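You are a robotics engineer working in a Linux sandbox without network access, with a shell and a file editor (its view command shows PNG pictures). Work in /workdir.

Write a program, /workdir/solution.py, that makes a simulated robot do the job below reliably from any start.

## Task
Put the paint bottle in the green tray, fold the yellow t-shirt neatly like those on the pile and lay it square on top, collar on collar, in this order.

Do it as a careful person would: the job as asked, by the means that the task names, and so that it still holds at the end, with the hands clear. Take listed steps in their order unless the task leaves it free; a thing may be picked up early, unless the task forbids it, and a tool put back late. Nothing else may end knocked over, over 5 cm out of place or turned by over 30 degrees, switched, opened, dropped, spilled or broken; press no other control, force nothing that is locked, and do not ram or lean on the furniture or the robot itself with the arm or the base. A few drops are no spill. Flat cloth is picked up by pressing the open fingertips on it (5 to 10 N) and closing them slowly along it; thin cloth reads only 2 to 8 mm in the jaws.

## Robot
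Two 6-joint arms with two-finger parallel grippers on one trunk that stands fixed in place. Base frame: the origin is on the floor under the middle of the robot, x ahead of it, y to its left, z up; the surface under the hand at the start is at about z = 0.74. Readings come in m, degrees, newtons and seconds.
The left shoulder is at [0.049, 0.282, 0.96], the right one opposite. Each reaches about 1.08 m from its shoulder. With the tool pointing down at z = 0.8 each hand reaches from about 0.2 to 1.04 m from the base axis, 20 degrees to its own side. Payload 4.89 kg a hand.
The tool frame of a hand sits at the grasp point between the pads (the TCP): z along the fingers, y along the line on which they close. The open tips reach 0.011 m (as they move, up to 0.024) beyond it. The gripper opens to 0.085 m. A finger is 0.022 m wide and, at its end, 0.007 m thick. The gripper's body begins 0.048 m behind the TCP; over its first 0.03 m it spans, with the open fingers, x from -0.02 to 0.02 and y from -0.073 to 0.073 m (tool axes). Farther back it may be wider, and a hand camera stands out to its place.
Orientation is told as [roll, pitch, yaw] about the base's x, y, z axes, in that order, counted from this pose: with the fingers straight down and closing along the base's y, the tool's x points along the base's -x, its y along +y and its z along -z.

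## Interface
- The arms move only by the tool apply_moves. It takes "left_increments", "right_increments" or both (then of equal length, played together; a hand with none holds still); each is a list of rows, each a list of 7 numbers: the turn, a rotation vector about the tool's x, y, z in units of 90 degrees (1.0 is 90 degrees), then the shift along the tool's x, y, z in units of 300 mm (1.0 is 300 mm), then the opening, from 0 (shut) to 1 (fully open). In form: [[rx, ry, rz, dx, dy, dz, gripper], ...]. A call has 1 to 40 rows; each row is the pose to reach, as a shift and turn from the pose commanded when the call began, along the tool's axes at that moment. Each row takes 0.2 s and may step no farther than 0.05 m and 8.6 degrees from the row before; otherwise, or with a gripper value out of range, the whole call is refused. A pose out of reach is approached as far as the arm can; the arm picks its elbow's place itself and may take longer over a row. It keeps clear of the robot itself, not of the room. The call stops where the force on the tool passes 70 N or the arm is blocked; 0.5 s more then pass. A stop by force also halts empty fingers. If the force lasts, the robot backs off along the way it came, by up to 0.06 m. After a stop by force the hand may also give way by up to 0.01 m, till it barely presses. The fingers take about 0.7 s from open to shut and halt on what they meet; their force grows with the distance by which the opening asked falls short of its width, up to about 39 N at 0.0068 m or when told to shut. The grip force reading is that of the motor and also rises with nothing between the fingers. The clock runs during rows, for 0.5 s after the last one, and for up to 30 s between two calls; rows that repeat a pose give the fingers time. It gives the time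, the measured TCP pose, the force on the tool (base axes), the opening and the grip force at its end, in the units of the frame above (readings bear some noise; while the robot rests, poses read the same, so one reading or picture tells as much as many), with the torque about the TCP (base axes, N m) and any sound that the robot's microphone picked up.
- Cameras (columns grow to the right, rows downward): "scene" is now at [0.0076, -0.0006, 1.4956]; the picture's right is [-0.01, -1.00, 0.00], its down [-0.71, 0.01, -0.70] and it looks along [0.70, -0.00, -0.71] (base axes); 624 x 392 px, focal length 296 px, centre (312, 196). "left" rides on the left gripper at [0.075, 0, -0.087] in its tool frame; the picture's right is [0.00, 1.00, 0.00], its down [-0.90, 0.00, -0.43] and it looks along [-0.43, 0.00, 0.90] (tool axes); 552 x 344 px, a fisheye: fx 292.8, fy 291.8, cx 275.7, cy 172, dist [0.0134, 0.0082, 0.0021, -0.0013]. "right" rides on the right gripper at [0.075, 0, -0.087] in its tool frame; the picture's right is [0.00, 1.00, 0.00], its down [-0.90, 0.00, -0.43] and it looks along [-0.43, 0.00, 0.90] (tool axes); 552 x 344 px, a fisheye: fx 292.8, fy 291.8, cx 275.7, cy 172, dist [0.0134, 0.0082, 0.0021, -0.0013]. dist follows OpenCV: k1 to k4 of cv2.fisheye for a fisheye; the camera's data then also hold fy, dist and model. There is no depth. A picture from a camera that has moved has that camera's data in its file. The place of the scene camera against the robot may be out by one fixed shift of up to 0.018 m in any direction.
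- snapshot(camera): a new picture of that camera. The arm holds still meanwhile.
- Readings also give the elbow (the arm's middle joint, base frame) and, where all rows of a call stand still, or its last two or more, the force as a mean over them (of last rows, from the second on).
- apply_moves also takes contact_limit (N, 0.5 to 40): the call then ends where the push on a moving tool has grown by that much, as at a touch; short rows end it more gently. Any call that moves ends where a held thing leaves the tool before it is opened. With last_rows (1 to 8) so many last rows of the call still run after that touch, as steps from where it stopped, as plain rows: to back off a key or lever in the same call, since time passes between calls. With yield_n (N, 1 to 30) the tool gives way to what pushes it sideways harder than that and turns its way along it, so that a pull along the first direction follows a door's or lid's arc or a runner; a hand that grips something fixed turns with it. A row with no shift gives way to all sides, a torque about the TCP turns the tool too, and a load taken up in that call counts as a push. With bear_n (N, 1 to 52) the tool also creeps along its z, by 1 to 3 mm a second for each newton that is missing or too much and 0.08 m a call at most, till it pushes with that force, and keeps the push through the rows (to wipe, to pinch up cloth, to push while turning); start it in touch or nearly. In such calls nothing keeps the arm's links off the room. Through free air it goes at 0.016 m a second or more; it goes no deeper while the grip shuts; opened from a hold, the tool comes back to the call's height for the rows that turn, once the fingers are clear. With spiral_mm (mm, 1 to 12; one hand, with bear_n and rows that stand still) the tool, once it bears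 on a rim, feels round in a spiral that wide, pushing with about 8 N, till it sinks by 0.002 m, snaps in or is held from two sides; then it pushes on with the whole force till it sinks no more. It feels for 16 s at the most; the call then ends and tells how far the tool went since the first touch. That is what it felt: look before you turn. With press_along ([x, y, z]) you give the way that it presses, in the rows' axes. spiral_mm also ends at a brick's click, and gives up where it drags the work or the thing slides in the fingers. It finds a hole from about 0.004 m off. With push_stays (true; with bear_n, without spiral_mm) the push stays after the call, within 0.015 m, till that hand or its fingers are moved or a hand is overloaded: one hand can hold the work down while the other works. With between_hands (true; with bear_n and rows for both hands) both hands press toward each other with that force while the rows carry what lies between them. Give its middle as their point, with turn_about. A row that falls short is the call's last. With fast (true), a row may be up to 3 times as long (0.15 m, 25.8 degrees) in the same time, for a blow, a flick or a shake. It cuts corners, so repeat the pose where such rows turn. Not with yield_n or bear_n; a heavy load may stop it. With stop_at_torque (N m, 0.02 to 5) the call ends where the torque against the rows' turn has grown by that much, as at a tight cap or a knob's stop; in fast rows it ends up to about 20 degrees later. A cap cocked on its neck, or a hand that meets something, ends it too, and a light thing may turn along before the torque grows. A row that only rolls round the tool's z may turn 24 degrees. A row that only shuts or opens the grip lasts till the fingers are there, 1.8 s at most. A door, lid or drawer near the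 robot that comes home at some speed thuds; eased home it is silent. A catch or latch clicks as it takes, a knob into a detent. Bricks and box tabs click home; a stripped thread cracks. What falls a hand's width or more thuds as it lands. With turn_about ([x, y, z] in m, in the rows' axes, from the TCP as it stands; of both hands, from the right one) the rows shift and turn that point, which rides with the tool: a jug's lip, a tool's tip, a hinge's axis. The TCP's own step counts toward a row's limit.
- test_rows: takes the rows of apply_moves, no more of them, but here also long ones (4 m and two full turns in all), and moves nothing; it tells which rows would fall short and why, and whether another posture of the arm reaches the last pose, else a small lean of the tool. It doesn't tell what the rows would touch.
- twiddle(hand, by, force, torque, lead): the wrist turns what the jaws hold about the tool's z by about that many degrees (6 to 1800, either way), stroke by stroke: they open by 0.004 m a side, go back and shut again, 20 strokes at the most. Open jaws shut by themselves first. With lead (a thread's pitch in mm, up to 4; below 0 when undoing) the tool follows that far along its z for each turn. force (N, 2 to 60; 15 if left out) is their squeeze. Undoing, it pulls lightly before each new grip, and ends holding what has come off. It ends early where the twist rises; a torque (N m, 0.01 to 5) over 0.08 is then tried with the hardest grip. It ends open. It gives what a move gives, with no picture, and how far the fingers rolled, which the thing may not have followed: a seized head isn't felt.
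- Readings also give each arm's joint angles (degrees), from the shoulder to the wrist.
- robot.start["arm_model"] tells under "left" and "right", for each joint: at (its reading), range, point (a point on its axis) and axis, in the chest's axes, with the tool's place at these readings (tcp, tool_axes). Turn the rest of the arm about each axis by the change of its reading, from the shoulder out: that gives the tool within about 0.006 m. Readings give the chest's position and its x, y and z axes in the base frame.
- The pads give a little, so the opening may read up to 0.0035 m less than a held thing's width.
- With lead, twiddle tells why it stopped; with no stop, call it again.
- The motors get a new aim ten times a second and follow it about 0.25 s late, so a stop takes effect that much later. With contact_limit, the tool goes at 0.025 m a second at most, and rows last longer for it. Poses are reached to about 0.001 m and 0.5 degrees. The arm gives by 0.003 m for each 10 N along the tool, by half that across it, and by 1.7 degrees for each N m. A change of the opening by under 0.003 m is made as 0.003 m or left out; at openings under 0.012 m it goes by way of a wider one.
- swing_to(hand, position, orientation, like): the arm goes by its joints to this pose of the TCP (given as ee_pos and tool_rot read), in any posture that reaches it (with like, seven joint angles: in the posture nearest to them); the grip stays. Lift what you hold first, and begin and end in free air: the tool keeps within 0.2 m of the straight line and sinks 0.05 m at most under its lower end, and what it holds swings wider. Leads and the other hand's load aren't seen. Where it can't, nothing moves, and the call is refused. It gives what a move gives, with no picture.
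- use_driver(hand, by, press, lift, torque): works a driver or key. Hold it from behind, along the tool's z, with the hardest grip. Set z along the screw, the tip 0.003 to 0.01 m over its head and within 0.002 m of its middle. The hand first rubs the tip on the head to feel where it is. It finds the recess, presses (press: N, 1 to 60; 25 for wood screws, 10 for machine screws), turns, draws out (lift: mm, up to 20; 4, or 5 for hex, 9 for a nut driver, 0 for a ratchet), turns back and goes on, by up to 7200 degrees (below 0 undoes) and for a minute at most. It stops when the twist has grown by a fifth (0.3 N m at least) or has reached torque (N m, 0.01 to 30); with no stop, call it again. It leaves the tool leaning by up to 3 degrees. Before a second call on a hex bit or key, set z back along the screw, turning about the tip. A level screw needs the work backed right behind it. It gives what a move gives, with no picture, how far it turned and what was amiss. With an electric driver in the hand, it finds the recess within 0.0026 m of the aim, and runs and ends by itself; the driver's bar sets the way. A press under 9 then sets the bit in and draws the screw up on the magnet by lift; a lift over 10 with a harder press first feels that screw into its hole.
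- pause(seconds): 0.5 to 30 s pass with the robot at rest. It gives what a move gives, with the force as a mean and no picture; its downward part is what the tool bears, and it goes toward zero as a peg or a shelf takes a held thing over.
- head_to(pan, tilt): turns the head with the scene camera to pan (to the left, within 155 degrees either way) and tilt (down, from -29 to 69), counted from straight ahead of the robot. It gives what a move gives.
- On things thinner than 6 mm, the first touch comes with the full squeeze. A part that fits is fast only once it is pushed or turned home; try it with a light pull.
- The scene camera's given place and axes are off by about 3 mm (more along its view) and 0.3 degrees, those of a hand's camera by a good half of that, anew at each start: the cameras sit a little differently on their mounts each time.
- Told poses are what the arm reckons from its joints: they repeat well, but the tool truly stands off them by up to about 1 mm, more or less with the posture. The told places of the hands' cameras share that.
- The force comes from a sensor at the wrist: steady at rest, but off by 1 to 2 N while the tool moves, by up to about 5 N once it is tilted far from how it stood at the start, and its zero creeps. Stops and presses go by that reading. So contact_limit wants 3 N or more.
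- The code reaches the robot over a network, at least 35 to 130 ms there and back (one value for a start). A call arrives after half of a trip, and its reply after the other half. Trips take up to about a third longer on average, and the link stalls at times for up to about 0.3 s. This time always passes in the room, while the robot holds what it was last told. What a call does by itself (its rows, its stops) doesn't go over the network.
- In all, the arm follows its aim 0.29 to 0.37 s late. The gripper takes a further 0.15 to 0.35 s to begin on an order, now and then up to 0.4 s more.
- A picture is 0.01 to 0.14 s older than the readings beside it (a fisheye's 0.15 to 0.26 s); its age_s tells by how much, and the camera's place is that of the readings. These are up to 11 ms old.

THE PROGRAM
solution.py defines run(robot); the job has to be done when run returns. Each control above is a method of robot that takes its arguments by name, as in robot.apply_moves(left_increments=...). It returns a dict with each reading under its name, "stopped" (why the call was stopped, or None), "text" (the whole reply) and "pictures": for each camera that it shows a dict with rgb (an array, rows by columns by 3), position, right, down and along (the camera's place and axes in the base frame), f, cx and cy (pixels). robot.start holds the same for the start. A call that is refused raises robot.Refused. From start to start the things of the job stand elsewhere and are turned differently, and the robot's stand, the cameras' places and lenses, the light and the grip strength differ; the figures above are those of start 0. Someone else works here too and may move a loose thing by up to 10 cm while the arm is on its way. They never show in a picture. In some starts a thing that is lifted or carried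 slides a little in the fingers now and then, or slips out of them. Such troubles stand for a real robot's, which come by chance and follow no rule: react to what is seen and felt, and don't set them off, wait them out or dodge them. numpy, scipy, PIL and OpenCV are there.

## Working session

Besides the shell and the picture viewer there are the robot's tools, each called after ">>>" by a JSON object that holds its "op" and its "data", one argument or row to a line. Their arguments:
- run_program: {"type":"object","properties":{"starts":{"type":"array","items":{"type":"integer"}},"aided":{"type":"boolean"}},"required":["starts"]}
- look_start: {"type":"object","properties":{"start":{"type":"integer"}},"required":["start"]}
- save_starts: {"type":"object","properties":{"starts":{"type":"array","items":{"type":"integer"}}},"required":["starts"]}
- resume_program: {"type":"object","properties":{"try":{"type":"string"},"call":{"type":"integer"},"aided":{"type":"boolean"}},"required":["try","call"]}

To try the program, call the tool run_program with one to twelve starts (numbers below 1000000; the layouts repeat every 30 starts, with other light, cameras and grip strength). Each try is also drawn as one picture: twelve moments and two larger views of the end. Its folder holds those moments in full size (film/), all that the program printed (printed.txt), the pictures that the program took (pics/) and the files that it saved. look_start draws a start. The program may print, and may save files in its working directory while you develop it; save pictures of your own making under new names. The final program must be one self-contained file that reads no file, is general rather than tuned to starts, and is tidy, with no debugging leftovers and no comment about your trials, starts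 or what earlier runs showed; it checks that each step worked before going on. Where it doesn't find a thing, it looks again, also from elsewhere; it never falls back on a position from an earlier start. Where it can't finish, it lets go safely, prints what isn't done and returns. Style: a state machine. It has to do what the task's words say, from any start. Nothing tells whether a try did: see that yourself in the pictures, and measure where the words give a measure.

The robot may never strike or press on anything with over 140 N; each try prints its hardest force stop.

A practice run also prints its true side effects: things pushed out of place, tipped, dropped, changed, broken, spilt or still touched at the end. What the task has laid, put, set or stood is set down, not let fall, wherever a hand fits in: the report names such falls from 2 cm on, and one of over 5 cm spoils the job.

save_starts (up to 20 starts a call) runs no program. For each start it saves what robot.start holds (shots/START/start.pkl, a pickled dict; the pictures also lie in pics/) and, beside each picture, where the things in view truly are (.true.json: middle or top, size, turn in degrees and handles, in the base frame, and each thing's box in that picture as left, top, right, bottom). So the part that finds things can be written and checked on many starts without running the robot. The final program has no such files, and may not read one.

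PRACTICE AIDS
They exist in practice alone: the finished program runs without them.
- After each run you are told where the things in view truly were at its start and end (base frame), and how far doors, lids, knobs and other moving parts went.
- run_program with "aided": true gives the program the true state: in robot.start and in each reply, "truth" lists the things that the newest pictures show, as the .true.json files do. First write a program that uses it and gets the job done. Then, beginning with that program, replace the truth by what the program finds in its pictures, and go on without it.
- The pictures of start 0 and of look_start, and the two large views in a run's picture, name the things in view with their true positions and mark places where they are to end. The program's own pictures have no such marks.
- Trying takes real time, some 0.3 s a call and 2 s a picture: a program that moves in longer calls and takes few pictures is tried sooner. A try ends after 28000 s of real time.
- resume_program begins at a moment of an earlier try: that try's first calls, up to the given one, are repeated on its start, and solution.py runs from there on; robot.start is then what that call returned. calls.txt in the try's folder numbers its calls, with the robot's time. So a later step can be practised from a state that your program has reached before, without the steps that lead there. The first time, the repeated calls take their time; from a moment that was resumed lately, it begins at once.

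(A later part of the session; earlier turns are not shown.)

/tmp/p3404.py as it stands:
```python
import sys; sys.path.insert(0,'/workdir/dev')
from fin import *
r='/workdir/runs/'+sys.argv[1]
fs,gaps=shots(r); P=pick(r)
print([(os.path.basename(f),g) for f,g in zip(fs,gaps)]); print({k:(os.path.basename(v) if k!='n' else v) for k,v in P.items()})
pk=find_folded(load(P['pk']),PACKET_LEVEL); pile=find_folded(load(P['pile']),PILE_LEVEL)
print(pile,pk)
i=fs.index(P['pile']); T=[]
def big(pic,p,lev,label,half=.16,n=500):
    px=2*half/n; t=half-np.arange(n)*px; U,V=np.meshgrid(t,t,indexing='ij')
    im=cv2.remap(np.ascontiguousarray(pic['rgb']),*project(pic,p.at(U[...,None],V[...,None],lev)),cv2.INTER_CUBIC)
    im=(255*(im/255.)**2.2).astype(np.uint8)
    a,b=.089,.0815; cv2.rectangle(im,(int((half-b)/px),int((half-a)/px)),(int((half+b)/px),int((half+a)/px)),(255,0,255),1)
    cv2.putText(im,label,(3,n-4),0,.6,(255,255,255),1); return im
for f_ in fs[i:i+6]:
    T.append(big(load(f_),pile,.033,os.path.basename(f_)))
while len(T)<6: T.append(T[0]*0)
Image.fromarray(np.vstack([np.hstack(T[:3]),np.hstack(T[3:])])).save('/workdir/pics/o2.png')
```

View /workdir/pics/o.png

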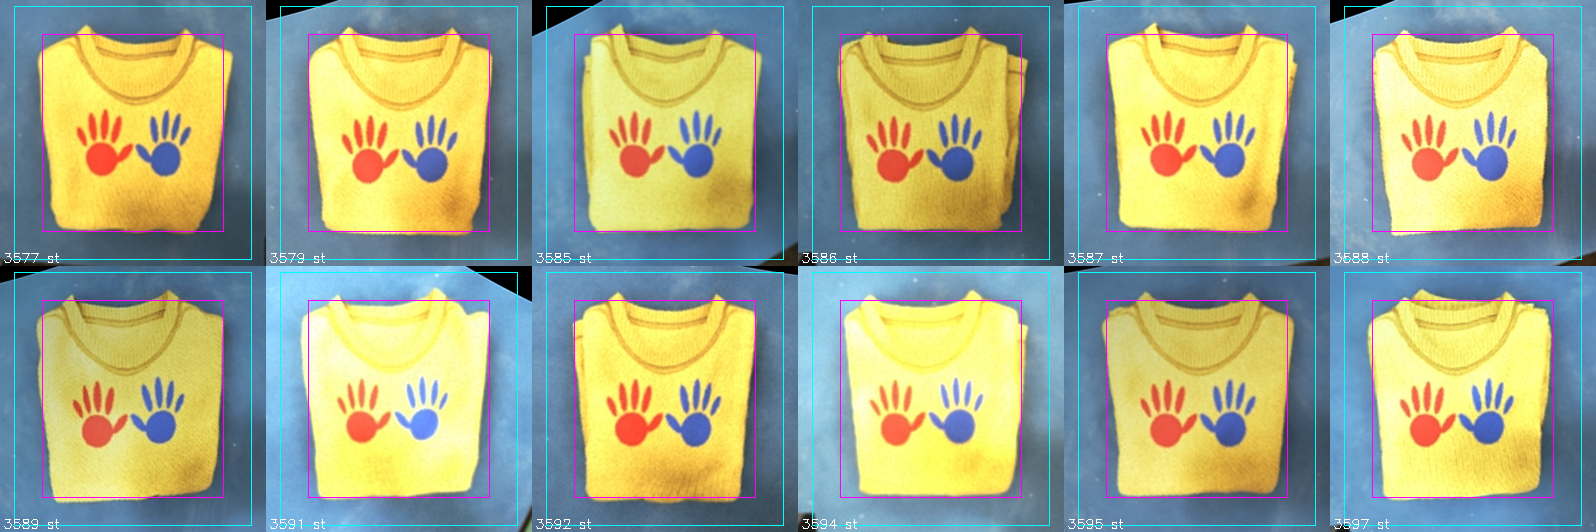

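View /workdir/runs/059_start3589/film.png

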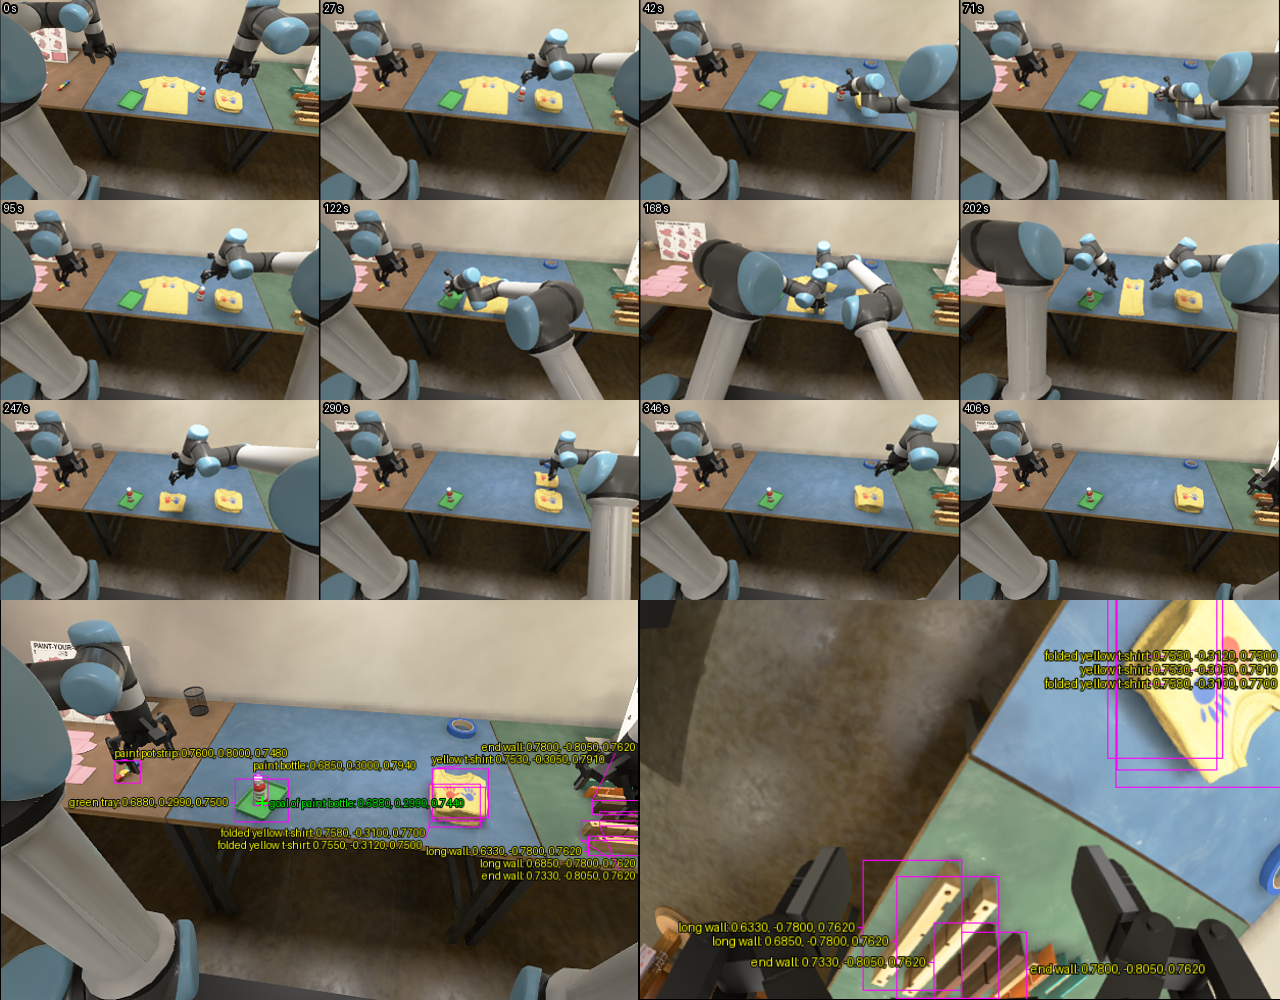

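```bash
cd /workdir && sed -i '/^print(/d' /tmp/p3404.py && sed -i 's/for f_ in fs\[i:i+6\]:/for f_ in [fs[i]]+fs[i+2:i+7]:/' /tmp/p3404.py && python3 /tmp/p3404.py 059_start3597 && python3 -c "
from PIL import Image
Image.open('/workdir/pics/o2.png').resize((1200,800)).save('/workdir/pics/o2.png')"
cmp solution.py runs/059_start3597/solution.py && echo "solution.py is the build of the last run"
grep -n -i -E "open\(|truth|pickle|import os|debug|trial|start [0-9]|earlier run|TODO" solution.py; echo "long lines: $(awk 'length>120' solution.py | wc -l)"; grep -n "print(" solution.py | grep -v find_print; grep -h "Trying\|Giving\|Not done" runs/058_*/printed.txt runs/059_*/printed.txt | cut -c1-90 | sort | uniq -c
```

```text
solution.py is the build of the last run
long lines: 0
997:                print(f"Trying again: {setback}")
1000:        print(f"Giving up: {reason}")
1002:    print("Not done: " + "; ".join(job.not_done) if job.not_done else "Done.")
      2 Trying again: stopped in row 2 (right hand): the held thing left the tool; the commanded p
```

View /workdir/pics/o2.png

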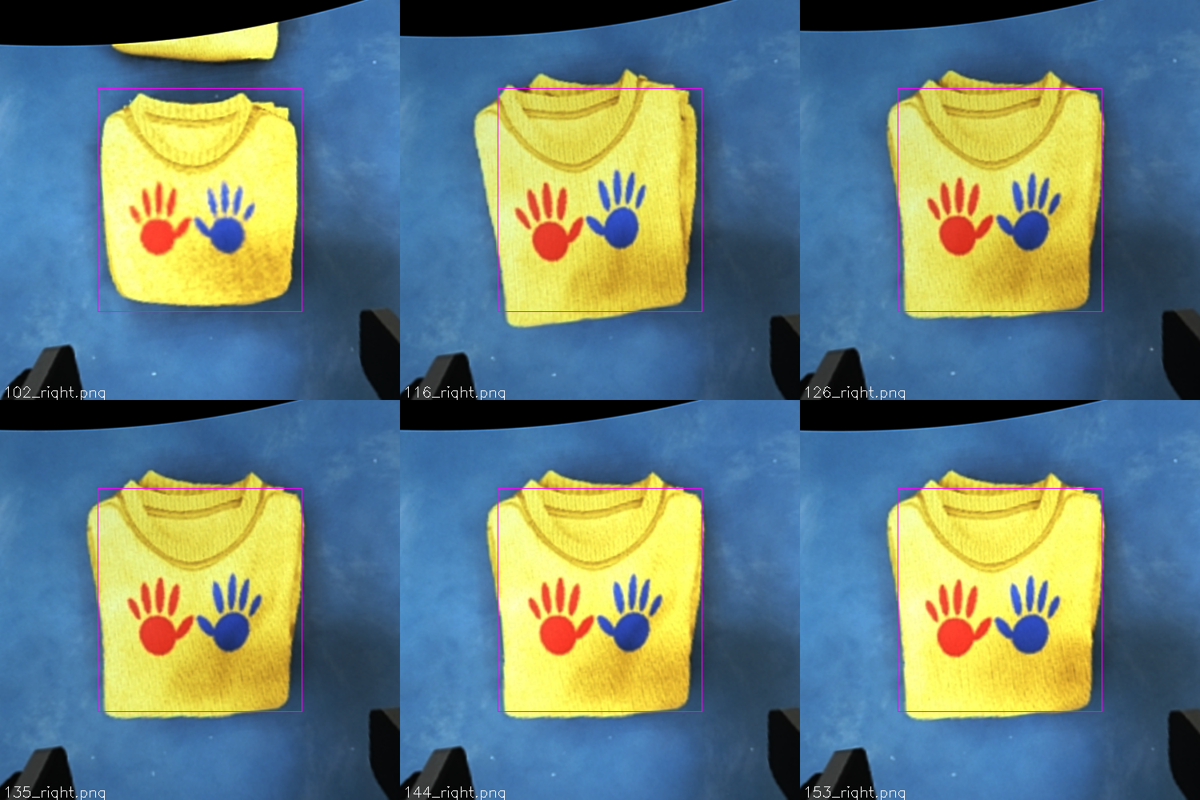

